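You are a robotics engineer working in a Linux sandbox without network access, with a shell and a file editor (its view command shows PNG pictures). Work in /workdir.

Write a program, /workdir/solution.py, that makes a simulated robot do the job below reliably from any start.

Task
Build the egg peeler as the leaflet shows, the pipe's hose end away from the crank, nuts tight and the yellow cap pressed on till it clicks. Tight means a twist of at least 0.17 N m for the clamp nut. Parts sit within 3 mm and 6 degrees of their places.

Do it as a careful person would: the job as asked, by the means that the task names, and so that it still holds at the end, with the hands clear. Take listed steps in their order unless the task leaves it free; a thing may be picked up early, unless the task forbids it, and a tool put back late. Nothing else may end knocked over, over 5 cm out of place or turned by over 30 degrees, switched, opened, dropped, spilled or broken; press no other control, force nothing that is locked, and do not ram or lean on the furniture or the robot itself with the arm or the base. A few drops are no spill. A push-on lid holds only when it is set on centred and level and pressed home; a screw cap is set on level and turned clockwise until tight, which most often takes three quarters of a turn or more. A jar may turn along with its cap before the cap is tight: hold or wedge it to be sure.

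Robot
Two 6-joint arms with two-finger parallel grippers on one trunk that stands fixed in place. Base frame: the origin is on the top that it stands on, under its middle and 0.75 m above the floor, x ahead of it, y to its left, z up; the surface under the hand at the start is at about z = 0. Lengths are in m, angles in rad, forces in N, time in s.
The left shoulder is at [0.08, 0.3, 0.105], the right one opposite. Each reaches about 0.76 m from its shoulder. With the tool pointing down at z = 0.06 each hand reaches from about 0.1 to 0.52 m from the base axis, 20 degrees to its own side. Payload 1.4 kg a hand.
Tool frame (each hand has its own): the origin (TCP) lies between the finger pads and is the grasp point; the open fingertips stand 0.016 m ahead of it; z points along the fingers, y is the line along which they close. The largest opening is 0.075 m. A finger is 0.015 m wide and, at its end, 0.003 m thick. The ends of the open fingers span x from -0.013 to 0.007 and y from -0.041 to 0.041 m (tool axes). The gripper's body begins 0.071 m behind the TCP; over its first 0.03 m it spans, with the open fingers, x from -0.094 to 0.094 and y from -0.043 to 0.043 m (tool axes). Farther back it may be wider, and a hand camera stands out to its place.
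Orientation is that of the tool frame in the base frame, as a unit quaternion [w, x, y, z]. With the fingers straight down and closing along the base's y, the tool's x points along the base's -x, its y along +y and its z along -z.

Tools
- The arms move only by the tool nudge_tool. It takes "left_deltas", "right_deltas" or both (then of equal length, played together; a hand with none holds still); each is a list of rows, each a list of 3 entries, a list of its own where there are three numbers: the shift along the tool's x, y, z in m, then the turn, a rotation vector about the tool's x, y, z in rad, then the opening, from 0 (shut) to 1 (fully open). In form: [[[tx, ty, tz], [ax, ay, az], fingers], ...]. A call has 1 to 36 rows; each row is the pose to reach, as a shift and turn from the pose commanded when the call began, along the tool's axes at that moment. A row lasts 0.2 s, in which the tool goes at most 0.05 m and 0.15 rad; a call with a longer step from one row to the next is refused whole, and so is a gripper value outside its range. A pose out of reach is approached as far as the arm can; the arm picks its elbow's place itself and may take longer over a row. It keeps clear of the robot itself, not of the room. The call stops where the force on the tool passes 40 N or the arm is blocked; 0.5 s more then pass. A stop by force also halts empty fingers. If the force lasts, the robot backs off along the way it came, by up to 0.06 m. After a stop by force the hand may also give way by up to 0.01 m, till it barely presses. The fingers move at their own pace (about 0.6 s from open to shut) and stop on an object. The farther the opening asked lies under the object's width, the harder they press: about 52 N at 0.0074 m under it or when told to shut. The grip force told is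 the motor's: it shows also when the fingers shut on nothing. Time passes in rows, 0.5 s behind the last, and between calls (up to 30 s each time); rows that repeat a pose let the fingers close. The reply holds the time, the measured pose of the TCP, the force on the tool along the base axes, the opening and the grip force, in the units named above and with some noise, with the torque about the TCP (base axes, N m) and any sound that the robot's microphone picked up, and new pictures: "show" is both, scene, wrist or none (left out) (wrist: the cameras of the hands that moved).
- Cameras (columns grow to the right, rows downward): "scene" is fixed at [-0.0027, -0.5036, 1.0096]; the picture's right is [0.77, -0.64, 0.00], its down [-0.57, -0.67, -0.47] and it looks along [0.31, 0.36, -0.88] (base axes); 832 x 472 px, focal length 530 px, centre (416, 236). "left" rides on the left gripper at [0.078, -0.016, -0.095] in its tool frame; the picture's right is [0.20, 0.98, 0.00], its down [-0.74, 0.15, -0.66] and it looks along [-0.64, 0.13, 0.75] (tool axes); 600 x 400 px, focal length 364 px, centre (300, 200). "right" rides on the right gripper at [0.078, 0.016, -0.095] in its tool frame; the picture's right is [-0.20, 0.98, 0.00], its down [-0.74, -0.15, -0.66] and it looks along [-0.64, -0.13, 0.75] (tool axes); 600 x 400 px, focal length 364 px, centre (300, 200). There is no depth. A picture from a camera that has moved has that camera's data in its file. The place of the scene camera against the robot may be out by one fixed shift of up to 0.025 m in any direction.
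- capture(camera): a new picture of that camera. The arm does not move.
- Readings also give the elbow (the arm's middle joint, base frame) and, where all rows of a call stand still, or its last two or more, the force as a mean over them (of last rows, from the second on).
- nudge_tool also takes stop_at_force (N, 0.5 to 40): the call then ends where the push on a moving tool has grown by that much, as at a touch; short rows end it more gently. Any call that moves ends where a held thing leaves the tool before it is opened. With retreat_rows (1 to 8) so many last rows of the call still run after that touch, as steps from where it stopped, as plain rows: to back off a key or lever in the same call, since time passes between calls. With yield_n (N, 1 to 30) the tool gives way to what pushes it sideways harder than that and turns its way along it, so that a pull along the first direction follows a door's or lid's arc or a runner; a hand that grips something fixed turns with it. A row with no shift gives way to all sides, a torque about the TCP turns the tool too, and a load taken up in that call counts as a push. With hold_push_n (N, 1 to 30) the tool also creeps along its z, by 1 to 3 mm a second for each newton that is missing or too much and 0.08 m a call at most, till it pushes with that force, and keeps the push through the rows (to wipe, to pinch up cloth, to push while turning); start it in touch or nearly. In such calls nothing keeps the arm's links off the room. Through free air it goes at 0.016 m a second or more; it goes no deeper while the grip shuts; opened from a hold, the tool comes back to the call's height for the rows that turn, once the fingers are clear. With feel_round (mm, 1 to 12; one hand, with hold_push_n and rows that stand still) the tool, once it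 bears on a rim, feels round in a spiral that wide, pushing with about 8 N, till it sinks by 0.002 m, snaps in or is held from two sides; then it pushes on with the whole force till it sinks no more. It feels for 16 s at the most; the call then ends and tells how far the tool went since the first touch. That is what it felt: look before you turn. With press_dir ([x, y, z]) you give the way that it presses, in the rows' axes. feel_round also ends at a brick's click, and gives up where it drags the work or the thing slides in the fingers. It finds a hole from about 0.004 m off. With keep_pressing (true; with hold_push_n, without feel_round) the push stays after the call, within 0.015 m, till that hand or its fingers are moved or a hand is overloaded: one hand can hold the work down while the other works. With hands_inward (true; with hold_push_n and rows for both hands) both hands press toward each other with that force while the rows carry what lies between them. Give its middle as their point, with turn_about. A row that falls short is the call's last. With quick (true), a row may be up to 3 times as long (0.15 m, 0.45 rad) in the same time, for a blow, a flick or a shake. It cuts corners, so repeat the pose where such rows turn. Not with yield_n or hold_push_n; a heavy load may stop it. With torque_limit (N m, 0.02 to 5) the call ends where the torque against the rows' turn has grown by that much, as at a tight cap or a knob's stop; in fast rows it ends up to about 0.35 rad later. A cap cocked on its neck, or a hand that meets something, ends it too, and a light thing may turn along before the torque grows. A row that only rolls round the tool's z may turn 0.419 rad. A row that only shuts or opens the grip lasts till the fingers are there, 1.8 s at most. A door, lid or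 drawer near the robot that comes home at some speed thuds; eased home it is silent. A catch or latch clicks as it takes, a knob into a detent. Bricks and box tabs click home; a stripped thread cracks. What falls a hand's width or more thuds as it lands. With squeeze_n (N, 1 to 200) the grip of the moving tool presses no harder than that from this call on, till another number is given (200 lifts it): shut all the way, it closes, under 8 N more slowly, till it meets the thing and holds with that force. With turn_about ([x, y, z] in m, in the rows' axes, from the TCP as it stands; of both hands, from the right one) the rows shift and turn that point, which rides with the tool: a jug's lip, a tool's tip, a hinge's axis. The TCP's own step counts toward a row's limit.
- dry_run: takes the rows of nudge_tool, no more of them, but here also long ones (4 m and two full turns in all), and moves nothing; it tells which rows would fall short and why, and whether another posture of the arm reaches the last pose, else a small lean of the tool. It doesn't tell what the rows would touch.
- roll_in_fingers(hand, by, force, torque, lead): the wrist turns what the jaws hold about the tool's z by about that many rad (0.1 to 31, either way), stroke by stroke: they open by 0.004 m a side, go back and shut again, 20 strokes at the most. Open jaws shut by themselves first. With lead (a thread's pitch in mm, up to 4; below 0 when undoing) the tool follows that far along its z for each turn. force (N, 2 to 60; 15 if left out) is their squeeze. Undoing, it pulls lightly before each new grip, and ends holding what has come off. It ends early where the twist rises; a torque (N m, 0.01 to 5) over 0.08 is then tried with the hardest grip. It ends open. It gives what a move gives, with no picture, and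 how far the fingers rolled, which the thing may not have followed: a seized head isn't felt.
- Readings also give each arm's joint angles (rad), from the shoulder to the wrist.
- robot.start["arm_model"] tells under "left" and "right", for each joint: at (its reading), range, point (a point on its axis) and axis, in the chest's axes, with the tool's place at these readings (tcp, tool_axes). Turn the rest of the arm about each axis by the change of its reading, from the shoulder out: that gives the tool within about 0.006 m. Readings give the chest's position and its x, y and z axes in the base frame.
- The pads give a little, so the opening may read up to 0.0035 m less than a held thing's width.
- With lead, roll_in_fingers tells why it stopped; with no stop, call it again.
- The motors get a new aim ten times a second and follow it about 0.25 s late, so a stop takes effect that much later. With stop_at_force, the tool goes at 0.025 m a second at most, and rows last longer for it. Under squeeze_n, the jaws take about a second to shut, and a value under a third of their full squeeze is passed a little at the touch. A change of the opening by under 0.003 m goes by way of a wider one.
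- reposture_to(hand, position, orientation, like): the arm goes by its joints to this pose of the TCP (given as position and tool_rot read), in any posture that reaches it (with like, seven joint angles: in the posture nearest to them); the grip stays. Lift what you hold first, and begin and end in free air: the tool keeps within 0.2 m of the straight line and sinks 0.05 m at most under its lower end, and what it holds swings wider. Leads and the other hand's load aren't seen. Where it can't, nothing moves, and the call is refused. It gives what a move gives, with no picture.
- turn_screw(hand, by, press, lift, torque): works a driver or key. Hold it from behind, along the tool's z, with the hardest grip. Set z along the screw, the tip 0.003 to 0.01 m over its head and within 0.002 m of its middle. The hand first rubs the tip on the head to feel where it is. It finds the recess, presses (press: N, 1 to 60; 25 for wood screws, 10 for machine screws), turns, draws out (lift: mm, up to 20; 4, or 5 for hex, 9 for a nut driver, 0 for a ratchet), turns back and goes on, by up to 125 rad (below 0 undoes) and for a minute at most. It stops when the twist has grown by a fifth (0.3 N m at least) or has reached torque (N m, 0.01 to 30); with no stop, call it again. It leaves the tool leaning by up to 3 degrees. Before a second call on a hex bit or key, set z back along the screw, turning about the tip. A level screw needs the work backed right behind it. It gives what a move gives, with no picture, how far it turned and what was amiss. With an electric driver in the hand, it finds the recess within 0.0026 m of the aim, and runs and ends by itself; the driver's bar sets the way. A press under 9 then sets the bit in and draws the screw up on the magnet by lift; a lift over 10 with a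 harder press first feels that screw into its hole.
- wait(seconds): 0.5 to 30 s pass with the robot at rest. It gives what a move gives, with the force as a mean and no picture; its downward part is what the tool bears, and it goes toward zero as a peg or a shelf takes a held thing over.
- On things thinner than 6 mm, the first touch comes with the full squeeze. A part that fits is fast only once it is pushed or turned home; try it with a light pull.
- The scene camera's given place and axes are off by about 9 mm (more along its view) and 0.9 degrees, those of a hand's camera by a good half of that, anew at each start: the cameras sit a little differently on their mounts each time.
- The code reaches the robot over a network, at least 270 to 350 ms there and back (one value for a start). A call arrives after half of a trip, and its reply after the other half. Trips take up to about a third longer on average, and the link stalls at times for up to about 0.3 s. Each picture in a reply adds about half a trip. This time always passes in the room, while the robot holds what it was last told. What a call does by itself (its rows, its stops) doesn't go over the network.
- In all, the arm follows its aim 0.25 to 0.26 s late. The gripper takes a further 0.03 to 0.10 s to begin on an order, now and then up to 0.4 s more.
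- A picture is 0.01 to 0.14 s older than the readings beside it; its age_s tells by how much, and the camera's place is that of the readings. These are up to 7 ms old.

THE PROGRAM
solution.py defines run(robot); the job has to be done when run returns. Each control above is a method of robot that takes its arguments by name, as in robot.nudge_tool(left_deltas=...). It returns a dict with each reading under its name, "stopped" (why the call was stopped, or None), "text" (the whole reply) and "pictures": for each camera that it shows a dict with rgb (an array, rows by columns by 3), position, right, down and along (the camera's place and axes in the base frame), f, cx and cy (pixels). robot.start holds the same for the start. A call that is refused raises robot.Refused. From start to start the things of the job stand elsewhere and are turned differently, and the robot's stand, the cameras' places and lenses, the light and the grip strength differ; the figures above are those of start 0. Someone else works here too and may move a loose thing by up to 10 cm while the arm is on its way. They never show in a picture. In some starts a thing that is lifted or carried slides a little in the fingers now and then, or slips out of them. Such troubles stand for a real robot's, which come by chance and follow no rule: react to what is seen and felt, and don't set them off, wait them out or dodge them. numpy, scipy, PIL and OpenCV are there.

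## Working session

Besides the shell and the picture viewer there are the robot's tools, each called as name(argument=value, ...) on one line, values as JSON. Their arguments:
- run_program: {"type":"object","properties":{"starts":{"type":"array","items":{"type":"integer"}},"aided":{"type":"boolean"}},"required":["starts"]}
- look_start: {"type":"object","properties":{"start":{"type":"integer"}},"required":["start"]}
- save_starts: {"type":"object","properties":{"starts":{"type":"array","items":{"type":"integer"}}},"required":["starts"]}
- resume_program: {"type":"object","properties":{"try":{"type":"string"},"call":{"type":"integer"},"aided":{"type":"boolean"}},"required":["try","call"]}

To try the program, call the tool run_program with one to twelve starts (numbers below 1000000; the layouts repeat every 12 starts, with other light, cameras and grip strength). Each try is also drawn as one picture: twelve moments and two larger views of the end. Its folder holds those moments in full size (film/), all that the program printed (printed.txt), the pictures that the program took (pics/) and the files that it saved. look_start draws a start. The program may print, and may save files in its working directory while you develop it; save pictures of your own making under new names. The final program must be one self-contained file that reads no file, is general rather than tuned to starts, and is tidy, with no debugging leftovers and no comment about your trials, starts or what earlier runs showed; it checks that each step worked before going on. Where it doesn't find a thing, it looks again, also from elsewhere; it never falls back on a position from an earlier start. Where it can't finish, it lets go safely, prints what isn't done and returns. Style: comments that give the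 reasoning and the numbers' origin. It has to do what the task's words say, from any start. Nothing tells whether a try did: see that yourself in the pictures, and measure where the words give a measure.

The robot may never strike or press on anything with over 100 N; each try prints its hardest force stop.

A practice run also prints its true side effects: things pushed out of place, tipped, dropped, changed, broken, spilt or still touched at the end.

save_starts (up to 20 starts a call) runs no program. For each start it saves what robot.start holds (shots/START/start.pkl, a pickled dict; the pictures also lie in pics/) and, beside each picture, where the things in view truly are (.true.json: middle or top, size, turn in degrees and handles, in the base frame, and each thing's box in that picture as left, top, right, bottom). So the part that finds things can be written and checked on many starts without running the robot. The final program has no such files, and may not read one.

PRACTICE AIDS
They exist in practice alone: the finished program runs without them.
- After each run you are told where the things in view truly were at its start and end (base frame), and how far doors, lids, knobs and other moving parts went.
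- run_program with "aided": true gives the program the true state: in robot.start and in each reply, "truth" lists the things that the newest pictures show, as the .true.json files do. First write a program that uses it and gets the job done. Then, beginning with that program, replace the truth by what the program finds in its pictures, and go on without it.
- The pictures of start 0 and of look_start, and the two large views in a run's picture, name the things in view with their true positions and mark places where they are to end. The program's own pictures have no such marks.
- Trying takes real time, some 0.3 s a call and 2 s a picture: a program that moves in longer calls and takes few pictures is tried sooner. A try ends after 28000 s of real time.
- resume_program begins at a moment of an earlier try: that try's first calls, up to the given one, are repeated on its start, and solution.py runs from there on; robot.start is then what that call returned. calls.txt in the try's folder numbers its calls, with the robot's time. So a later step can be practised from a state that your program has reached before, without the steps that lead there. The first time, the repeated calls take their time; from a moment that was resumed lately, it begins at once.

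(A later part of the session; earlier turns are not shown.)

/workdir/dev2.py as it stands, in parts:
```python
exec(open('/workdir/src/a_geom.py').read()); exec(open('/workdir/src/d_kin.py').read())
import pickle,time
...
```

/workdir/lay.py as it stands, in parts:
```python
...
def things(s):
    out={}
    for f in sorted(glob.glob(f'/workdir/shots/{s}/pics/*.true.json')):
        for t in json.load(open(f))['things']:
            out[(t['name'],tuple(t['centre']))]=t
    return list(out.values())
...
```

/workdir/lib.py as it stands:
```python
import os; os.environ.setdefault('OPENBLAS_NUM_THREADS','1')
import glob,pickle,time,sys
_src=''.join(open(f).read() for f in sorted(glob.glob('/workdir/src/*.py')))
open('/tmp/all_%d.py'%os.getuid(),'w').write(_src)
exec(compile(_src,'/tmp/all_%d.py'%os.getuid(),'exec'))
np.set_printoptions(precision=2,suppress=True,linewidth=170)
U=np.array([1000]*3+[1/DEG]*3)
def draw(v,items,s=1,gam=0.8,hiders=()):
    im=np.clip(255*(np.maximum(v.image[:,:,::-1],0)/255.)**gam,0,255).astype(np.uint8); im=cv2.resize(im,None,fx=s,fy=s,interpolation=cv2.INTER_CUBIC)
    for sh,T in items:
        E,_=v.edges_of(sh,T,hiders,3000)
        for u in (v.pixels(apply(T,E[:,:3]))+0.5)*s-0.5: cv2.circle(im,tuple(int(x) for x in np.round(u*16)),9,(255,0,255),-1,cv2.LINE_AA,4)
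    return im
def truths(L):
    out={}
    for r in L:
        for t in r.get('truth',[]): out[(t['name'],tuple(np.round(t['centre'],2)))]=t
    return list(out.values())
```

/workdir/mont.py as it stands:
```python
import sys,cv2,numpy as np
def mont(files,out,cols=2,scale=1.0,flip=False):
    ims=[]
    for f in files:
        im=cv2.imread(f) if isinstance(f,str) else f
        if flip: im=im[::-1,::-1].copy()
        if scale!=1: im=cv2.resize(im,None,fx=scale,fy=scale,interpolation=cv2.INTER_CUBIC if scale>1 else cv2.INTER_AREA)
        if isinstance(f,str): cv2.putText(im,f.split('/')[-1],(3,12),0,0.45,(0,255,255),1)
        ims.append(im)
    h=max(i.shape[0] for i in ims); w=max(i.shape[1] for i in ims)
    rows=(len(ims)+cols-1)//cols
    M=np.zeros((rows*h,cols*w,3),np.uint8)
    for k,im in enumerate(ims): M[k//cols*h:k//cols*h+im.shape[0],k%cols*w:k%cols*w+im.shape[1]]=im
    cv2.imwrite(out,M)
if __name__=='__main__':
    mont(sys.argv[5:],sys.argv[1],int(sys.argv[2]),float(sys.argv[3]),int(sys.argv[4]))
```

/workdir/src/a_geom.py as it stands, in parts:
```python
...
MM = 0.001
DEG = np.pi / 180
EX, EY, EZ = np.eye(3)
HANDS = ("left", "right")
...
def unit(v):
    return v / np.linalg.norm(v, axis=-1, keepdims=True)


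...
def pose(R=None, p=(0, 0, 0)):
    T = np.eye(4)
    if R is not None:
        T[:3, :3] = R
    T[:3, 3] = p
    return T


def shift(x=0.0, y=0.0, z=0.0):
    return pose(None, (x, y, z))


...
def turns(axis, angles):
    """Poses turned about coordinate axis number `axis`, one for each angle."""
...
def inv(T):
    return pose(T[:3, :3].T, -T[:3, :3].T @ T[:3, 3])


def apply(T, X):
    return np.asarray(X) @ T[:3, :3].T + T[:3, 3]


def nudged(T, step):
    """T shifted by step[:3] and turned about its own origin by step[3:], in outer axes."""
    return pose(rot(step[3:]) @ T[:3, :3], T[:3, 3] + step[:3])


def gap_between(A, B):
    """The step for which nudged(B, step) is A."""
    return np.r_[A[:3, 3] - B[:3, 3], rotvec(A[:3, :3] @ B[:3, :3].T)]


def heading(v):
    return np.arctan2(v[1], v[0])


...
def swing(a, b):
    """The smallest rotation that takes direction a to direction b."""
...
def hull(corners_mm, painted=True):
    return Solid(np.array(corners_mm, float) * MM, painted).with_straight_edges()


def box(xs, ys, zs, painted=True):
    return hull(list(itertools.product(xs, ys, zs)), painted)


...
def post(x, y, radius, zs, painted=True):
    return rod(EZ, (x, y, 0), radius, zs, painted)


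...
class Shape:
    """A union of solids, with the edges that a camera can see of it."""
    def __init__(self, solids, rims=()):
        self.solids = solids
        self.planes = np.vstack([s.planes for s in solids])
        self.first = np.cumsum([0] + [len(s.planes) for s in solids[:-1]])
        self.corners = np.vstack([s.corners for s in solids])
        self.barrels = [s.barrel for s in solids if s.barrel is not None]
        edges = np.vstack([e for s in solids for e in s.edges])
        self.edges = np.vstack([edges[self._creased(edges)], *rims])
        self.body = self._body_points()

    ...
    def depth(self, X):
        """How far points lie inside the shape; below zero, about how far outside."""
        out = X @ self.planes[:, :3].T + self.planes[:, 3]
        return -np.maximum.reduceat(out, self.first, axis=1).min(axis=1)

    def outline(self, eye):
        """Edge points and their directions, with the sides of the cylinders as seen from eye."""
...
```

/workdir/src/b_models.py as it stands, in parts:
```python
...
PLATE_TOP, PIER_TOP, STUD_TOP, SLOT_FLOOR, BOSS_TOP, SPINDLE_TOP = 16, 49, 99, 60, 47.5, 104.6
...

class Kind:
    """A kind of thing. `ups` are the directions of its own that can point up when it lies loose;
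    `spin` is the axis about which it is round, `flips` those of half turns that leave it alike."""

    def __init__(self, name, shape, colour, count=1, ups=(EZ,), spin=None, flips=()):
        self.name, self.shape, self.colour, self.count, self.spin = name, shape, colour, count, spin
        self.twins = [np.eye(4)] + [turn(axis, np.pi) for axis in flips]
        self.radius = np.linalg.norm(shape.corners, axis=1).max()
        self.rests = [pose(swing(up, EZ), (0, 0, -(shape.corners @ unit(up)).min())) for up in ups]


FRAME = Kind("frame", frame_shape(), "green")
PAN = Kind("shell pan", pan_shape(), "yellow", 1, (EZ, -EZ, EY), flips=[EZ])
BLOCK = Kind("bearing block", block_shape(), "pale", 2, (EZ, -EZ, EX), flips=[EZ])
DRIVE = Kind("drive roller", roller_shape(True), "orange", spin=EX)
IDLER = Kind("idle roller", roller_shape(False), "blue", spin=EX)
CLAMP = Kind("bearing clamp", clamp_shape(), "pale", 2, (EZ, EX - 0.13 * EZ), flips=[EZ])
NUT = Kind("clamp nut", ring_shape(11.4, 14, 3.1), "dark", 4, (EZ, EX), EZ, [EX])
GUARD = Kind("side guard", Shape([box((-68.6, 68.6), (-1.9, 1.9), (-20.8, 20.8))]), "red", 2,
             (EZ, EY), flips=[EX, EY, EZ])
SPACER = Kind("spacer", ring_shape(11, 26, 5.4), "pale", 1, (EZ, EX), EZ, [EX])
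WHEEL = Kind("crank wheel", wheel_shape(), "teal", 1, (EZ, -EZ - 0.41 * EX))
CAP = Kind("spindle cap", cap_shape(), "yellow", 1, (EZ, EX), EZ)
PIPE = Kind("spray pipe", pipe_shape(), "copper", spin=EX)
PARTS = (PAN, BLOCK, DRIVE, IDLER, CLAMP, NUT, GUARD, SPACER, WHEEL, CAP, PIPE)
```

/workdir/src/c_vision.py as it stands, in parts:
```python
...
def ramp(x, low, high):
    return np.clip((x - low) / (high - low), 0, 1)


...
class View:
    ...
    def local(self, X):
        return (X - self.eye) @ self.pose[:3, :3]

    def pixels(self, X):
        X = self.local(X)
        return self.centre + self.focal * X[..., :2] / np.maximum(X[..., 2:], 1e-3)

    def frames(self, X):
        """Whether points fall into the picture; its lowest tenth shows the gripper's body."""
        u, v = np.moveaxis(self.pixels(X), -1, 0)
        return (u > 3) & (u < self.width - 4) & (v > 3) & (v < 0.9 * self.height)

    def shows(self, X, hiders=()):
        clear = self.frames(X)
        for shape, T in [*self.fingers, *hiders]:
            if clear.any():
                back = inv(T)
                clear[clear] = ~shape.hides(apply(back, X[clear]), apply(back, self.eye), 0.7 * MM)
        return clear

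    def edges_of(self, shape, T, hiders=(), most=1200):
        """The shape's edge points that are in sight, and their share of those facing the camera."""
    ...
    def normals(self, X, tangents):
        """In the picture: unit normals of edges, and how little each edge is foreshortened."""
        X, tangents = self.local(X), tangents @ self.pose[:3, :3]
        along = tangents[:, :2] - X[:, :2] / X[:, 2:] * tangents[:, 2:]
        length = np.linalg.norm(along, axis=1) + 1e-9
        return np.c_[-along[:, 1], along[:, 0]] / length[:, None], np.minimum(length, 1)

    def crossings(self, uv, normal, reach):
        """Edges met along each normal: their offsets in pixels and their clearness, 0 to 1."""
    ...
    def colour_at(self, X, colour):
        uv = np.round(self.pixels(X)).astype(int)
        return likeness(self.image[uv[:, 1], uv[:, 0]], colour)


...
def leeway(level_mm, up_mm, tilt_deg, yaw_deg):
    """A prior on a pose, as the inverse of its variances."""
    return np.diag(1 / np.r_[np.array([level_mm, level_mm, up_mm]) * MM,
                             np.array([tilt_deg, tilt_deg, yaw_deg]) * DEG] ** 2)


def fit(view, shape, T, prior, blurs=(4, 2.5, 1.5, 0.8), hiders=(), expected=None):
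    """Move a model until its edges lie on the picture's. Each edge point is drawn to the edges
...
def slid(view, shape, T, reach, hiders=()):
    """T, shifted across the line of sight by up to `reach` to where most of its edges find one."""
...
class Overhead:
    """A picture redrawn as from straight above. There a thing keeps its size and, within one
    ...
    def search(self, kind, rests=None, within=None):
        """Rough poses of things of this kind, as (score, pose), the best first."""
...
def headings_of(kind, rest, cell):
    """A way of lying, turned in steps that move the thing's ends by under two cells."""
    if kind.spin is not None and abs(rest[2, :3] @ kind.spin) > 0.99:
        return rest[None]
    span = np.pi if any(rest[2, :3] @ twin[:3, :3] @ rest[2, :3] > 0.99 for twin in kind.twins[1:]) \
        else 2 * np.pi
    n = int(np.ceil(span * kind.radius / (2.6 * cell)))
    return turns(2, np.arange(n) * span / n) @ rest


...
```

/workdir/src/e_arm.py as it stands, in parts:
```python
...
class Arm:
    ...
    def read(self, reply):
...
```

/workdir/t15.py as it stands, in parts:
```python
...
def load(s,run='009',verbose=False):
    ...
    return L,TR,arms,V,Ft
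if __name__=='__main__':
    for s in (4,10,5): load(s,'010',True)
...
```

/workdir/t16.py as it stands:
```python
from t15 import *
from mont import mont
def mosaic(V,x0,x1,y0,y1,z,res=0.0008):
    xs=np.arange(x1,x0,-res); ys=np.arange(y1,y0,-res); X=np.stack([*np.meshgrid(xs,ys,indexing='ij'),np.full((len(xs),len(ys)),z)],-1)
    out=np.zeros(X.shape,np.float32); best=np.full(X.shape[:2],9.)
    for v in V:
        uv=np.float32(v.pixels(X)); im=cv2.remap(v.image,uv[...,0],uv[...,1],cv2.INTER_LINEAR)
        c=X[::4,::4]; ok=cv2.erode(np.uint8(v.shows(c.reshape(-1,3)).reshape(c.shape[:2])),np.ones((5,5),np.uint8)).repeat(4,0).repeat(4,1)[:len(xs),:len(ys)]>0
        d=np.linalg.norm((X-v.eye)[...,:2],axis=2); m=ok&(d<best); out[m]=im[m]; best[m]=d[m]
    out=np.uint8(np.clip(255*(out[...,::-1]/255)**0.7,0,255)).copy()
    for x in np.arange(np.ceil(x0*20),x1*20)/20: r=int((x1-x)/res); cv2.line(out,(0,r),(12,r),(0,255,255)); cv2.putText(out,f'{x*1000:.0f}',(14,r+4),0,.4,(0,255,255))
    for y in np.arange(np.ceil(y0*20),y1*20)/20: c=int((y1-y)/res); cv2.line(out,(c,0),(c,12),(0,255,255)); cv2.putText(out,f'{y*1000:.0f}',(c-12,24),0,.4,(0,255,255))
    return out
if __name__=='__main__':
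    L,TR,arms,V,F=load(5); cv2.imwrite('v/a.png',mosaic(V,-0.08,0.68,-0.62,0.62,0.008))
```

View /workdir/v/a.png

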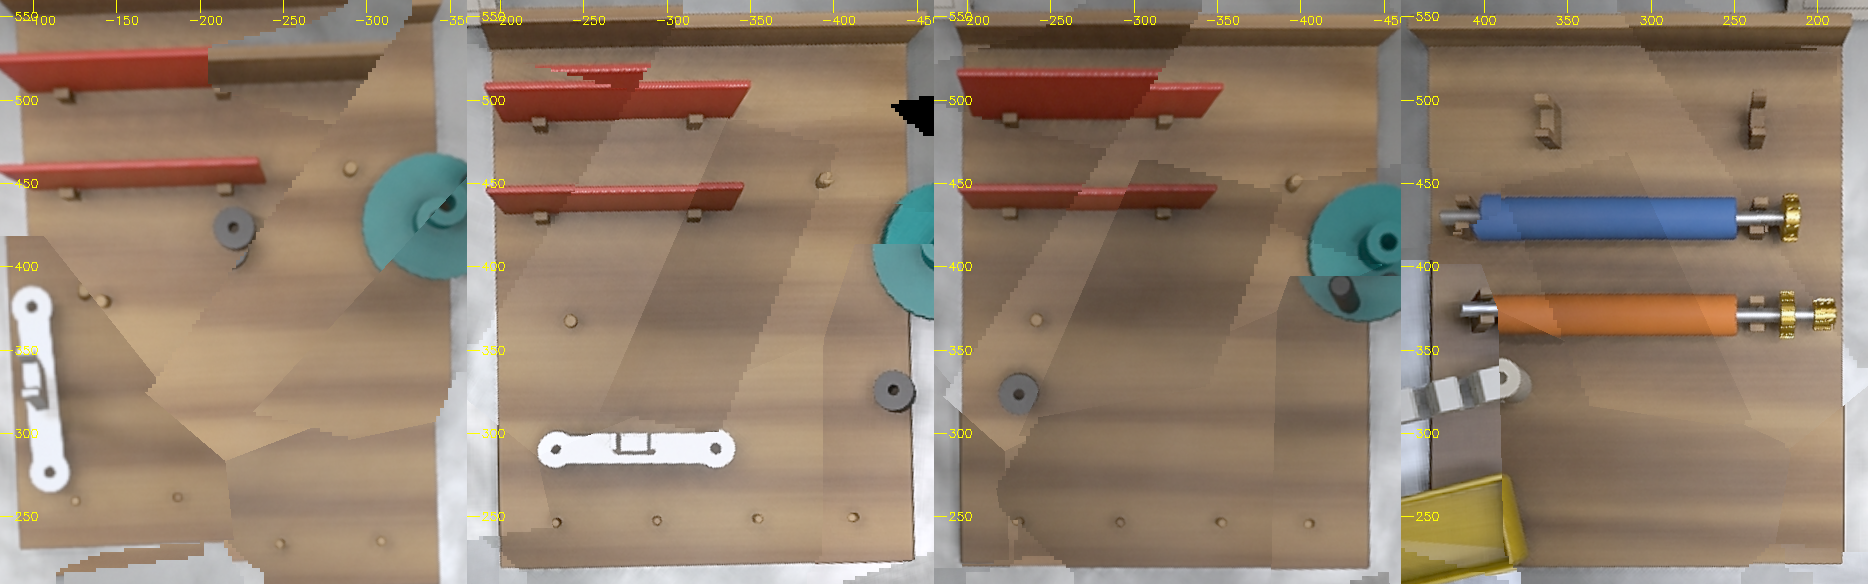

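```bash
cd /workdir; cat > dims2.py <<'E'
from t16 import *
from scipy.spatial import cKDTree
def refine(build,P,keys,D,blurs=(3,2,1.5,1,1,0.7),prior=None,pstd=4.):
    """D: list of [view,T,hiders]; poses refined with prior about first value"""
    T0=[d[1] for d in D]; prior=leeway(20,20,10,10) if prior is None else prior
    for sg in blurs:
        S=build(P); Sp=[build({**P,k:P[k]+0.2}) for k in keys]; K=len(keys)
        A=np.eye(K)/pstd**2; b=np.zeros(K); back=[]; tot=[]
        for d,t0 in zip(D,T0):
            v,T=d[0],d[1]; E,_=v.edges_of(S,T,d[2] if len(d)>2 else (),3000); eye=apply(inv(T),v.eye)
            if len(E)<10: back.append(None); continue
            X=apply(T,E[:,:3]); n,ln=v.normals(X,E[:,3:]@T[:3,:3].T); at,st=v.crossings(v.pixels(X),n,np.ceil(2.5*sg+1))
            w=st*np.exp(-0.5*(at/sg)**2); W=w.sum(1)+1e-9; e=(w*at).sum(1)/W; wt=W/(W+0.15)*ln*w.max(1)/(2*sg)**2; tot.append(w.max(1).mean())
            l=v.local(X); a=np.c_[n,-(n*l[:,:2]).sum(1)/l[:,2]]*v.focal/l[:,2:]@v.pose[:3,:3].T; J=np.c_[a,np.cross(X-T[:3,3],a)]
            Jp=[]
            for s in Sp:
                O=s.outline(eye); f=lambda E:np.c_[E[:,:3],np.abs(E[:,3:])*0.004]
                dd,j=cKDTree(f(O)).query(f(E)); dx=O[j,:3]-E[:,:3]; t=unit(E[:,3:]+O[j,3:]*np.sign((E[:,3:]*O[j,3:]).sum(1))[:,None]+1e-9); dx-=t*(dx*t).sum(1)[:,None]; dx[np.linalg.norm(dx,axis=1)>0.00045]=0
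                Jp.append(((dx@T[:3,:3].T)*a).sum(1)/0.2)
            Jp=np.array(Jp).T; H=(J*wt[:,None]).T@J+prior; B=(J*wt[:,None]).T@Jp; Hi=np.linalg.inv(H); g=J.T@(wt*e)+prior@gap_between(t0,T)
            A+=(Jp*wt[:,None]).T@Jp-B.T@Hi@B; b+=Jp.T@(wt*e)-B.T@Hi@g; back.append((Hi,B,g))
        dp=np.linalg.solve(A,b)
        for k,x in zip(keys,dp): P[k]=round(float(P[k]+x),2)
        for d,bk in zip(D,back):
            if bk: d[1]=nudged(d[1],bk[0]@(bk[2]-bk[1]@dp))
    print(round(np.mean(tot),3),P)
    return P
E
cat > t18.py <<'E'
from dims2 import *
def board(P): return [box((-P['x'],P['x']),(-P['y'],P['y']),(0,8)),box((P['rx'],P['x']),(-P['y'],P['y']),(8,P['rz']))]
def right(P):
    S=board(P)+[post(P['px'],P['py']+k*P['ps'],P['pr'],(8,P['pz'])) for k in (-1.5,-.5,.5,1.5)]+[post(P['ax'],P['ay'],P['ar'],(8,P['az'])),post(P['bx'],P['by'],P['ar'],(8,P['bz']))]
    S+=[box((x+s*2.5,x+s*P['hx']),(y-P['hy'],y+P['hy']),(8,P['hz'])) for x in (P['g'],P['g']+55) for y in (P['h1'],P['h2']) for s in BOTH]
    return Shape(S)
def left(P):
    S=board(P)
    for x,ys,w,z in ((P['c'],(P['y1'],P['y2']),P['w'],P['z']),(P['c']+55,(P['y1'],P['y2']),P['w'],P['z']),(P['c']+112,(P['y1'],P['y3']),P['w2'],P['z2'])):
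        for y in ys: S+=[box((x-w,x+w),(y-4,y+4),(8,22))]+[box((x+s*w,x+s*(w+P['t'])),(y-4,y+4),(8,z)) for s in BOTH]
    return Shape(S)
def leaf(P):
    c,s=np.cos(P['a']*DEG),np.sin(P['a']*DEG); L=P['L']
    return Shape([hull([(x+l*s,y,l*c) for x in (0,3) for l in (0,L) for y in (-P['w'],P['w'])])])
VV=[(s,load(s)[3]) for s in (4,5,10)]+[(1,load(1)[3])]
ims=[]
for b,P,T in ((right,dict(x=160,y=124,rx=152,rz=36,px=-133,py=0,ps=59,pr=2.5,pz=15,ax=-12,ay=80,ar=4,az=16,bx=68,by=-76,bz=24,g=55,hx=8,hy=4,hz=20,h1=95,h2=2),shift(.38,-.32)),
   (left,dict(x=160,y=124,rx=152,rz=36,c=-11,y1=-73,y2=96,y3=52,w=4.5,w2=6.5,t=6,z=30,z2=32),shift(.38,.31)),
   (leaf,dict(a=30,L=300,w=210),shift(.548,0.005))):
    S=b(P); D=[]
    for s,V in VV:
        for v in V:
            if v.edges_of(S,T)[1]<(0.3 if b is not leaf else 0.12): continue
            m=fit(v,S,slid(v,S,T,0.012),leeway(10,2,0.4,2),(5,3,2,1.5))
            if m.score>0.3: D.append([v,m.pose]); 
    print(len(D)); P=refine(b,P,list(P),D,(4,3,3,2,2,1.5,1,1),leeway(10,1,0.3,2)); print(np.array([d[1][:3,3]*1000 for d in D]).T.round(0))
    ims+=[draw(d[0],[(b(P),d[1])]) for d in D[1:5:3]]
mont(ims[::2]+ims[1::2],'v/a.png',3,1,0)
E
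python t18.py
```

```text
20
0.723 {'x': 160.59, 'y': 125.03, 'rx': 152.72, 'rz': 28.85, 'px': -132.18, 'py': -0.11, 'ps': 59.53, 'pr': 1.69, 'pz': 7.67, 'ax': -12.85, 'ay': 80.07, 'ar': 3.09, 'az': 16.18, 'bx': 69.15, 'by': -72.79, 'bz': 16.74, 'g': 50.21, 'hx': 2.78, 'hy': 4.17, 'hz': 18.26, 'h1': 95.65, 'h2': 4.55}
[[ 380.  381.  381.  380.  381.  382.  382.  382.  380.  382.  382.  381.  381.  381.  382.  376.  382.  381.  381.  381.]
 [-324. -321. -321. -322. -321. -322. -321. -321. -321. -321. -322. -322. -321. -321. -321. -323. -320. -320. -320. -320.]
 [  -2.   -1.   -1.   -3.   -2.   -1.   -1.   -2.   -3.   -1.    0.   -2.   -2.   -2.   -3.   -2.   -1.   -1.   -3.   -2.]]
19
0.688 {'x': 159.75, 'y': 124.42, 'rx': 151.96, 'rz': 28.76, 'c': -11.55, 'y1': -72.45, 'y2': 97.26, 'y3': 48.05, 'w': 2.06, 'w2': 4.75, 't': 6.11, 'z': 28.87, 'z2': 29.54}
[[380. 381. 379. 384. 380. 380. 380. 381. 388. 381. 381. 379. 381. 373. 365. 365. 363. 369. 363.]
 [312. 312. 311. 311. 311. 311. 311. 312. 310. 310. 310. 309. 309. 313. 313. 313. 313. 311. 314.]
 [ -0.  -1.  -0.  -1.  -1.  -1.  -1.   0.  -1.  -1.  -1.  -2.  -1.  -3.  -1.  -2.  -2.  -6.  -2.]]
26
0.816 {'a': 28.66, 'L': 297.2, 'w': 210.03}
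[[553. 552. 548. 554. 554. 561. 551. 553. 552. 551. 555. 555. 557. 555. 552. 554. 553. 559. 560. 554. 543. 550. 548. 553. 549. 547.]
 [ 11.  10.   8.   8.   9.  10.   8.  10.   9.   9.   8.   7.   8.   7.   6.   9.   8.   7.   7.  13.  10.   8.   7.   7.  12.  10.]
 [  1.   0.   1.   1.   1.   1.   5.   0.  -0.   1.   0.   2.   1.   1.   6.   0.  -0.   2.   4.   1.   6.  -0.   0.  -0.   2.   6.]]
```

View /workdir/v/a.png

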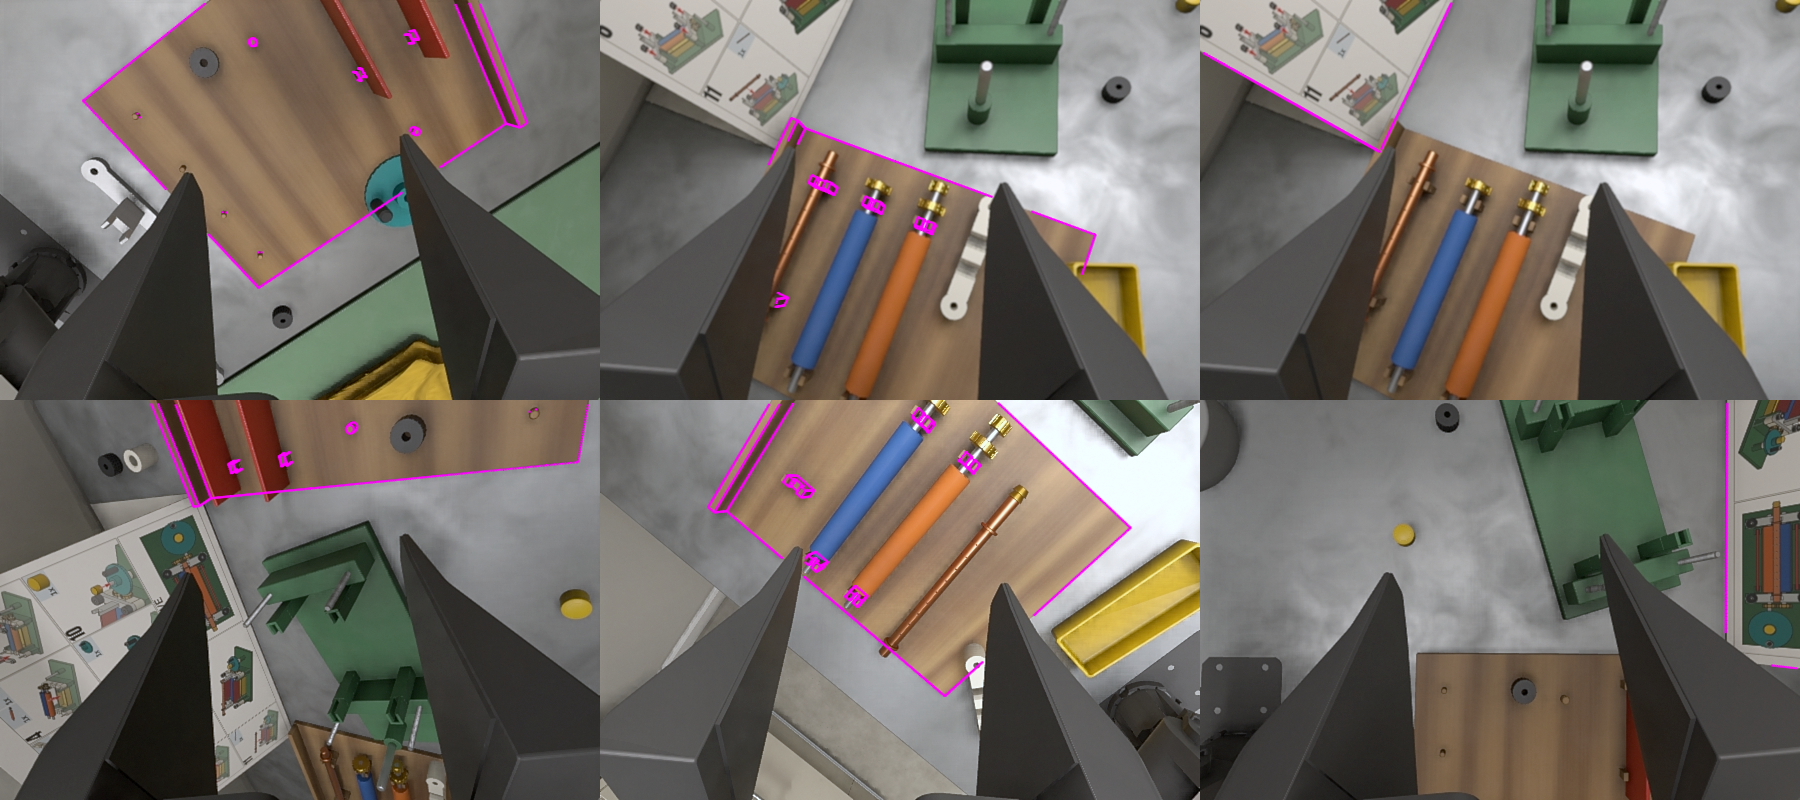

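```bash
cd /workdir; python - <<'E'
s=open('src/b_models.py').read()
s=s.replace('''class Kind:''','''def tray_shape(fittings):
    return Shape([box((-160, 160), (-125, 125), (0, 8)), box((152, 160), (-125, 125), (8, 29)), *fittings])


def cradles():
    places = [(x, y, 11) for x in (-11, 44) for y in (-73, 97)] + [(101, y, 13) for y in (-73, 50)]
    return [box((x - w, x + w), (y - 4, y + 4), (8, 30), False) for x, y, w in places]


def pegs():
    return ([post(-133, y, 2.5, (8, 17), False) for y in (-90, -30, 30, 90)]
            + [post(-12, 80, 4, (8, 19), False), post(69, -74, 4, (8, 19), False)]
            + [box((x - 8.5, x + 8.5), (y - 4.5, y + 4.5), (8, 20), False) for x in (55, 110) for y in (4, 96)])


def leaflet_shape():
    """An A3 sheet on a stand, leaning back by 29 degrees; the origin is under its lower edge."""
    return Shape([hull([(x, y, z) for x, z in ((0, 0), (144, 260), (150, 0)) for y in (-210, 210)])])


class Kind:''')
s=s.replace('''    `spin` is the axis about which it is round, `flips` those of half turns that leave it alike."""

    def __init__(self, name, shape, colour, count=1, ups=(EZ,), spin=None, flips=()):
        self.name, self.shape, self.colour, self.count, self.spin = name, shape, colour, count, spin
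''','''    `spin` is the axis about which it is round, `flips` those of half turns that leave it alike.
    `facing` marks furnishings, which are set up with their front toward the robot."""

    def __init__(self, name, shape, colour, count=1, ups=(EZ,), spin=None, flips=(), facing=False):
        self.name, self.shape, self.colour, self.count = name, shape, colour, count
        self.spin, self.facing = spin, facing
''')
s+='''TRAY = Kind("tray", tray_shape([]), "wood", 2, facing=True)
FITTED_TRAYS = {"left": tray_shape(cradles()), "right": tray_shape(pegs())}
LEAFLET = Kind("leaflet", leaflet_shape(), "pale", facing=True)
'''
open('src/b_models.py','w').write(s)
s=open('src/c_vision.py').read()
s=s.replace('''        return rest[None]
    span''','''        return rest[None]
    if kind.facing:
        return turns(2, np.arange(-30, 31, 3) * DEG) @ rest
    span''')
open('src/c_vision.py','w').write(s)
E
cat > src/f_scene.py <<'E'


# ---------------------------------------------------------------- what lies where

class Thing:
    """Something on the table. A part that has been fitted has a `seat`: its pose on the frame."""

    def __init__(self, kind, T, belief=0.0):
        self.kind, self.shape, self.pose, self.belief = kind, kind.shape, T, belief
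        self.seat = None
        self.held = False

    @property
    def place(self):
        return self.pose[:3, 3]

    def overlaps(self, other):
        if np.linalg.norm(self.place - other.place) > self.kind.radius + other.kind.radius:
            return False
        return any(np.mean(a.shape.depth(apply(inv(a.pose) @ b.pose, b.shape.body)) > -2.5 * MM) > 0.45
                   for a, b in ((self, other), (other, self)))


# The robot's own fixed parts: the camera mast, and the plate and column of each arm.
MAST = Shape([post(0, 0, 56, (0, 60)), post(0, 0, 36, (60, 900))])
ARM_FOOT = Shape([box((-32, 40), (-100, 100), (0, 20)), post(0, 0, 44, (20, 70))])
ROBOT_PARTS = [(MAST, np.eye(4))] + [(ARM_FOOT, shift(*BASE[hand])) for hand in HANDS]


class Relief:
    """The height of the table and all that stands on it, in cells of 1 mm. What is clear of it
    can be reached from straight above."""

    LOW, SIZE = np.array([-0.3, -0.9]), (1200, 1800)

    def __init__(self, bodies):
        self.height = np.zeros(self.SIZE, np.float32)
        for shape, T in bodies:
            for solid in shape.solids:
                self._add(solid, T)
        self._widened = {0: self.height}

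    def _add(self, solid, T):
        corners = (apply(T, solid.corners)[:, :2] - self.LOW) / MM
        low = np.clip(np.ceil(corners.min(0)).astype(int), 0, self.SIZE)
        high = np.clip(np.floor(corners.max(0)).astype(int) + 1, 0, self.SIZE)
        x, y = (np.float32(self.LOW[k] + MM * np.arange(low[k], high[k])) for k in (0, 1))
        top = np.full((len(x), len(y)), 9, np.float32)
        bottom = -top
        for nx, ny, nz, d in np.float32(solid.planes @ inv(T)):
            level = -(nx * x[:, None] + (ny * y + d)) / (nz if abs(nz) > 1e-5 else np.float32(1e-5))
            if nz >= -1e-5:
                np.minimum(top, level, out=top)
            else:
                np.maximum(bottom, level, out=bottom)
        window = self.height[low[0]:high[0], low[1]:high[1]]
        np.maximum(window, np.where(top >= bottom, top, 0), out=window)

    def under(self, X, widen=0):
        """The greatest height within `widen` mm of each point."""
        if widen not in self._widened:
            disc = cv2.getStructuringElement(cv2.MORPH_ELLIPSE, (2 * widen + 1,) * 2)
            self._widened[widen] = cv2.dilate(self.height, disc)
        i, j = (np.clip((X[..., k] - self.LOW[k]) / MM + 0.5, 0, self.SIZE[k] - 1).astype(np.int32)
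                for k in (0, 1))
        return self._widened[widen][i, j]

    def clearance(self, X, widen=0):
        return (X[..., 2] - self.under(X, widen)).min(-1)


class Scene:
    """All that has been found, and the means to find the rest in pictures."""

    def __init__(self):
        self.things = []
        self.mirages = []  # things once believed in, that a closer look did not bear out

    def of(self, kind):
        return [thing for thing in self.things if thing.kind is kind]

    @property
    def frame(self):
        return self.of(FRAME)[0]

    def missing(self, kinds):
        return [kind for kind in kinds if len(self.of(kind)) < kind.count]

    def move_frame(self, T):
        self.frame.pose = T
        for thing in self.things:
            if thing.seat is not None:
                thing.pose = T @ thing.seat

    def bodies(self, without=()):
        return ROBOT_PARTS + [(thing.shape, thing.pose) for thing in self.things
                              if thing not in without and not thing.held]

    def hiders(self, view, T, radius, without=()):
        """The bodies that may stand between the camera and something at T."""
        sight = T[:3, 3] - view.eye
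        kept = []
        for shape, where in self.bodies(without):
            to = apply(where, shape.corners.mean(0)) - view.eye
            off = to - sight * np.clip(to @ sight / (sight @ sight), 0, 1)
            if np.linalg.norm(off) < radius + shape.radius:
                kept.append((shape, where))
        return kept

    def ground(self, xy):
        """The height of the table, or of the tray or the frame's plate that lies there."""
        for kind, top in ((TRAY, 8 * MM), (FRAME, PLATE_TOP * MM)):
            for thing in self.of(kind):
                if kind.shape.depth(apply(inv(thing.pose), [[*xy, top - MM]]))[0] > 0:
                    return top
        return 0.0

    def rate(self, view, kind, T, hiders, blurs, prior):
        """Fit a model and mark it down for as much of it as has the wrong colour."""
        match = fit(view, kind.shape, T, prior, blurs, hiders)
        body = apply(match.pose, kind.shape.body)
        body = body[view.shows(body, hiders)]
        colour = view.colour_at(body, kind.colour).mean() if len(body) > 2 else 0.5
        return match._replace(score=match.score * (0.4 + 0.6 * ramp(colour, 0, 0.6)))

    def first_fit(self, view, kind, T):
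        """Bring a rough find down to its ground and fit it; parts also lean on edges and pegs."""
        if kind in PARTS:
            rise = self.ground(T[:2, 3])
            sight = T[:3, 3] - view.eye
            T = shift(*sight * rise / sight[2]) @ T
            hiders = self.hiders(view, T, kind.radius, self.of(TRAY))
            return self.rate(view, kind, T, hiders, (3, 2, 1.3, 0.8), leeway(8, 5, 12, 10))
        return self.rate(view, kind, T, ROBOT_PARTS, (8, 5, 3, 1.5, 0.8), leeway(25, 4, 1, 8))

    def weigh(self, kind, T, views):
        """A thing at about T as all views together show it, with how well they bear it out."""
        total, weight, information, pull = 0, 0.35, leeway(20, 8, 15, 15), np.zeros(6)
        for view in views:
            if kind in PARTS and not view.frames(apply(T, kind.shape.body)).any():
                continue
            hiders = self.hiders(view, T, kind.radius, self.of(TRAY)) if kind in PARTS else ROBOT_PARTS
            match = self.rate(view, kind, T, hiders, (4, 2.2, 1.2, 0.8), leeway(4, 3, 5, 4))
            worth = match.share ** 2 * min(1, (0.4 / np.linalg.norm(T[:3, 3] - view.eye)) ** 3)
            total, weight = total + worth * match.score, weight + worth
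            if match.score > 0.4:
                known = np.linalg.inv(np.linalg.inv(match.certainty + leeway(40, 40, 60, 60))
                                      + np.linalg.inv(leeway(1.5, 1.5, 0.5, 0.5)))
                information, pull = information + known, pull + known @ gap_between(match.pose, T)
        return Thing(kind, nudged(T, np.linalg.solve(information, pull)), total / weight)

    def find(self, kinds, views, overheads):
        """Add what is missing of these kinds, as far as the overhead pictures show it. Large
        things come first, so that none of their features is taken for a small thing."""
        for kind in sorted(self.missing(kinds), key=lambda kind: -kind.radius):
            rough = sorted(((score, T, overhead.view) for overhead in overheads
                            for score, T in overhead.search(kind)[:3 + 3 * kind.count] if score > 0.28),
                           key=lambda entry: -entry[0])
            tried, found = [], []
            for _, T, view in rough[:14 + 10 * kind.count]:
                if any(kind.apart(T, other) < 9 * MM for other in tried):
                    continue
                match = self.first_fit(view, kind, T)
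                if match.score > 0.33 and self.has_room(Thing(kind, match.pose)):
                    found.append(self.weigh(kind, match.pose, views))
                    tried += [T, found[-1].pose] * bool(match.score > 0.6)
            for thing in sorted(found, key=lambda thing: -thing.belief):
                if thing.belief > BELIEVABLE and self.missing([kind]) and self.has_room(thing):
                    if kind is TRAY:
                        thing.shape = FITTED_TRAYS["left" if thing.place[1] > 0 else "right"]
                    self.things.append(thing)

    def has_room(self, thing):
        solid = [other for other in self.things if other.kind is not TRAY or thing.kind is TRAY]
        ghosts = [other for other in self.mirages if other.kind is thing.kind]
        return not any(thing.overlaps(other) for other in solid + ghosts if not other.held)


BELIEVABLE = 0.33
E
python - <<'E'
s=open('/workdir/src/b_models.py').read()
s=s.replace('''for up in ups]

''','''for up in ups]

    def nearest(self, T, other):
        """Of the poses that look just like T, the one that is turned least against `other`."""
        options = [T @ twin for twin in self.twins]
        if self.spin is not None:
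            options = [pose(swing(other[:3, :3] @ self.spin, A[:3, :3] @ self.spin) @ other[:3, :3], A[:3, 3])
                       for A in options]
        return max(options, key=lambda A: np.trace(A[:3, :3].T @ other[:3, :3]))

    def apart(self, T, other):
        """About how far the points of this kind of thing lie apart in two poses."""
        step = gap_between(self.nearest(T, other), other)
        return np.linalg.norm(step[:3]) + self.radius * np.linalg.norm(step[3:])

''')
open('/workdir/src/b_models.py','w').write(s)
s=open('/workdir/src/a_geom.py').read()
s=s.replace('''        self.barrels =''','''        self.radius = np.linalg.norm(self.corners - self.corners.mean(0), axis=1).max()
        self.barrels =''')
open('/workdir/src/a_geom.py','w').write(s)
E
cat > t19.py <<'E'
from t15 import *
OFF={'drive roller':14,'idle roller':3.5,'spray pipe':-15.7}
def true_centre(th):
    k=th.kind; c={'bearing clamp':(0,0,12),'crank wheel':(0,0,10)}.get(k.name,(OFF.get(k.name,0),0,0)); return apply(th.pose,np.array(c)*MM)
def report(sc,TR):
    used=set(); out=[]
    for th in sc.things:
        if th.kind not in PARTS: out.append(f'{th.kind.name[:4]}{th.belief:.2f}@{th.place[0]*1000:.0f},{th.place[1]*1000:.0f},{heading(th.pose[:,0])/DEG:.0f}'); continue
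        c=true_centre(th); C=[(np.linalg.norm(c-t['centre']),i) for i,t in enumerate(TR) if t['name']==th.kind.name]
        d,i=min(C) if C else (9,-1); nm=th.kind.name.split()[-1][:4]
        if d<0.02: used.add(i); out.append(f'{nm}{th.belief:.2f}'+(f'({d*1000:.0f})' if d>0.005 else ''))
        else: out.append(f'!!{nm}{th.belief:.2f}@{c[0]*1000:.0f},{c[1]*1000:.0f},{c[2]*1000:.0f}')
    print('  ',' '.join(out)); print('   MISSED',[(t['name'],t['centre']) for i,t in enumerate(TR) if i not in used and 'frame' not in t['name']],'lack',[k.name for k in sc.missing(PARTS)])
if __name__=='__main__':
  for s in map(int,sys.argv[1:]):
    L,TR,arms,V,F=load(s); t=time.time(); sc=Scene(); sc.things.append(Thing(FRAME,F))
    O=[Overhead(v,ROBOT_PARTS) for v in V]; t1=time.time(); sc.find([TRAY,LEAFLET],V,O); t2=time.time()
    O=[Overhead(v,sc.bodies(sc.of(TRAY))) for v in V]; t3=time.time(); sc.find(PARTS,V,O)
    print(s,f'{t1-t:.0f} {t2-t1:.0f} {t3-t2:.0f} {time.time()-t3:.0f}'); report(sc,TR)
    pickle.dump([(th.kind.name,th.pose) for th in sc.things],open(f'runs/009_start{s}/things.pkl','wb'))
E
(python t19.py 0 1 2 3 > o1.txt 2>&1 &  python t19.py 4 5 9 10 > o2.txt 2>&1; wait); cat o1.txt o2.txt
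```

```text
0 6 8 7 69
   fram0.00@383,65,176 tray0.72@381,-271,0 tray0.65@363,335,-5 roll0.51(5) !!pipe0.46@536,-282,17 roll0.60(11) pan0.62 guar0.80 guar0.75 clam0.69 clam0.69 bloc0.60 bloc0.52 whee0.56 !!spac0.48@591,244,13 nut0.75 nut0.75 nut0.74 nut0.65 !!cap0.77@403,-185,17
   MISSED [('spray pipe', [0.463, 0.328, 0.028]), ('spacer', [0.176, -0.447, 0.013])] lack []
1 7 9 7 57
   fram0.00@330,-5,-90 leaf0.45@546,9,-0 tray0.68@364,312,2 tray0.64@380,-320,0 roll0.56(11) !!pipe0.49@471,303,11 roll0.61 pan0.63(11) guar0.80 guar0.73 clam0.72 clam0.60 bloc0.71 bloc0.58(5) whee0.61 spac0.76(6) nut0.79(5) nut0.78 nut0.71 nut0.58(7) cap0.70
   MISSED [('spray pipe', [0.465, 0.318, 0.028]), ('folded yellow t-shirt', [0.242, -0.73, 0.031])] lack []
2 7 9 7 52
   fram0.00@331,107,-100 tray0.67@381,409,-0 tray0.66@381,-220,0 roll0.53(7) !!pipe0.47@533,-236,19 roll0.56(6) pan0.70 guar0.76 guar0.73 clam0.65 clam0.64 bloc0.57 bloc0.54 whee0.57 spac0.65 nut0.73 nut0.72(6) nut0.71 nut0.70 cap0.74
   MISSED [('spray pipe', [0.569, 0.449, 0.009])] lack []
3 5 10 7 52
   fram0.00@452,-100,94 leaf0.35@555,-86,0 tray0.69@382,-422,0 tray0.67@379,211,0 roll0.57 pipe0.47(11) roll0.63 pan0.74 guar0.76(5) guar0.75(5) clam0.73 clam0.62 bloc0.72 bloc0.51 whee0.64 spac0.52 nut0.77 nut0.70(6) nut0.69 nut0.64 !!cap0.74@233,-355,15
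   MISSED [] lack []
4 6 7 8 53
   fram0.00@384,2,107 leaf0.41@548,10,-1 tray0.65@380,-320,-0 tray0.64@381,311,-0 roll0.49(6) !!pipe0.46@535,-337,15 roll0.61(7) pan0.61(13) guar0.80 guar0.72 clam0.61 clam0.59 bloc0.65 bloc0.56 whee0.64 spac0.67 nut0.79 nut0.76 nut0.75 !!nut0.72@661,-246,5 !!cap0.85@206,-80,6
   MISSED [('spray pipe', [0.481, 0.313, 0.028])] lack []
5 6 8 7 59
   fram0.00@330,-5,-90 leaf0.38@552,12,-1 tray0.71@381,310,-0 tray0.63@381,-320,-0 roll0.56(10) pipe0.68 roll0.63(10) pan0.66(9) guar0.80 guar0.71 clam0.76 clam0.68 bloc0.66 bloc0.52 whee0.72 !!spac0.43@270,-480,15 nut0.79 nut0.72 nut0.67 !!nut0.38@411,526,11 !!cap0.36@324,-647,11
   MISSED [('spacer', [0.52, -0.26, 0.021]), ('clamp nut', [0.272, -0.483, 0.007])] lack []
9 6 10 6 58
   fram0.00@275,75,-89 leaf0.43@498,106,0 tray0.72@332,-221,0 tray0.67@331,410,0 roll0.52(8) pipe0.58 roll0.62(8) pan0.64(11) guar0.80 guar0.77 clam0.70 clam0.55 bloc0.50 bloc0.48 whee0.56 spac0.74 !!nut0.72@216,-108,12 nut0.69 !!nut0.51@405,626,12 nut0.50 !!cap0.87@422,-52,9
   MISSED [('clamp nut', [0.212, -0.396, 0.007])] lack []
10 6 9 7 55
   fram0.00@307,-17,-93 leaf0.34@547,13,-2 tray0.68@379,310,0 tray0.64@381,-321,1 roll0.57(15) pipe0.62 roll0.63(8) pan0.69(8) guar0.82 guar0.78 clam0.72 clam0.69 bloc0.78 bloc0.69 whee0.67 spac0.61(5) nut0.78 nut0.68(5) nut0.64(7) nut0.60(5) cap0.77
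   MISSED [] lack []
```

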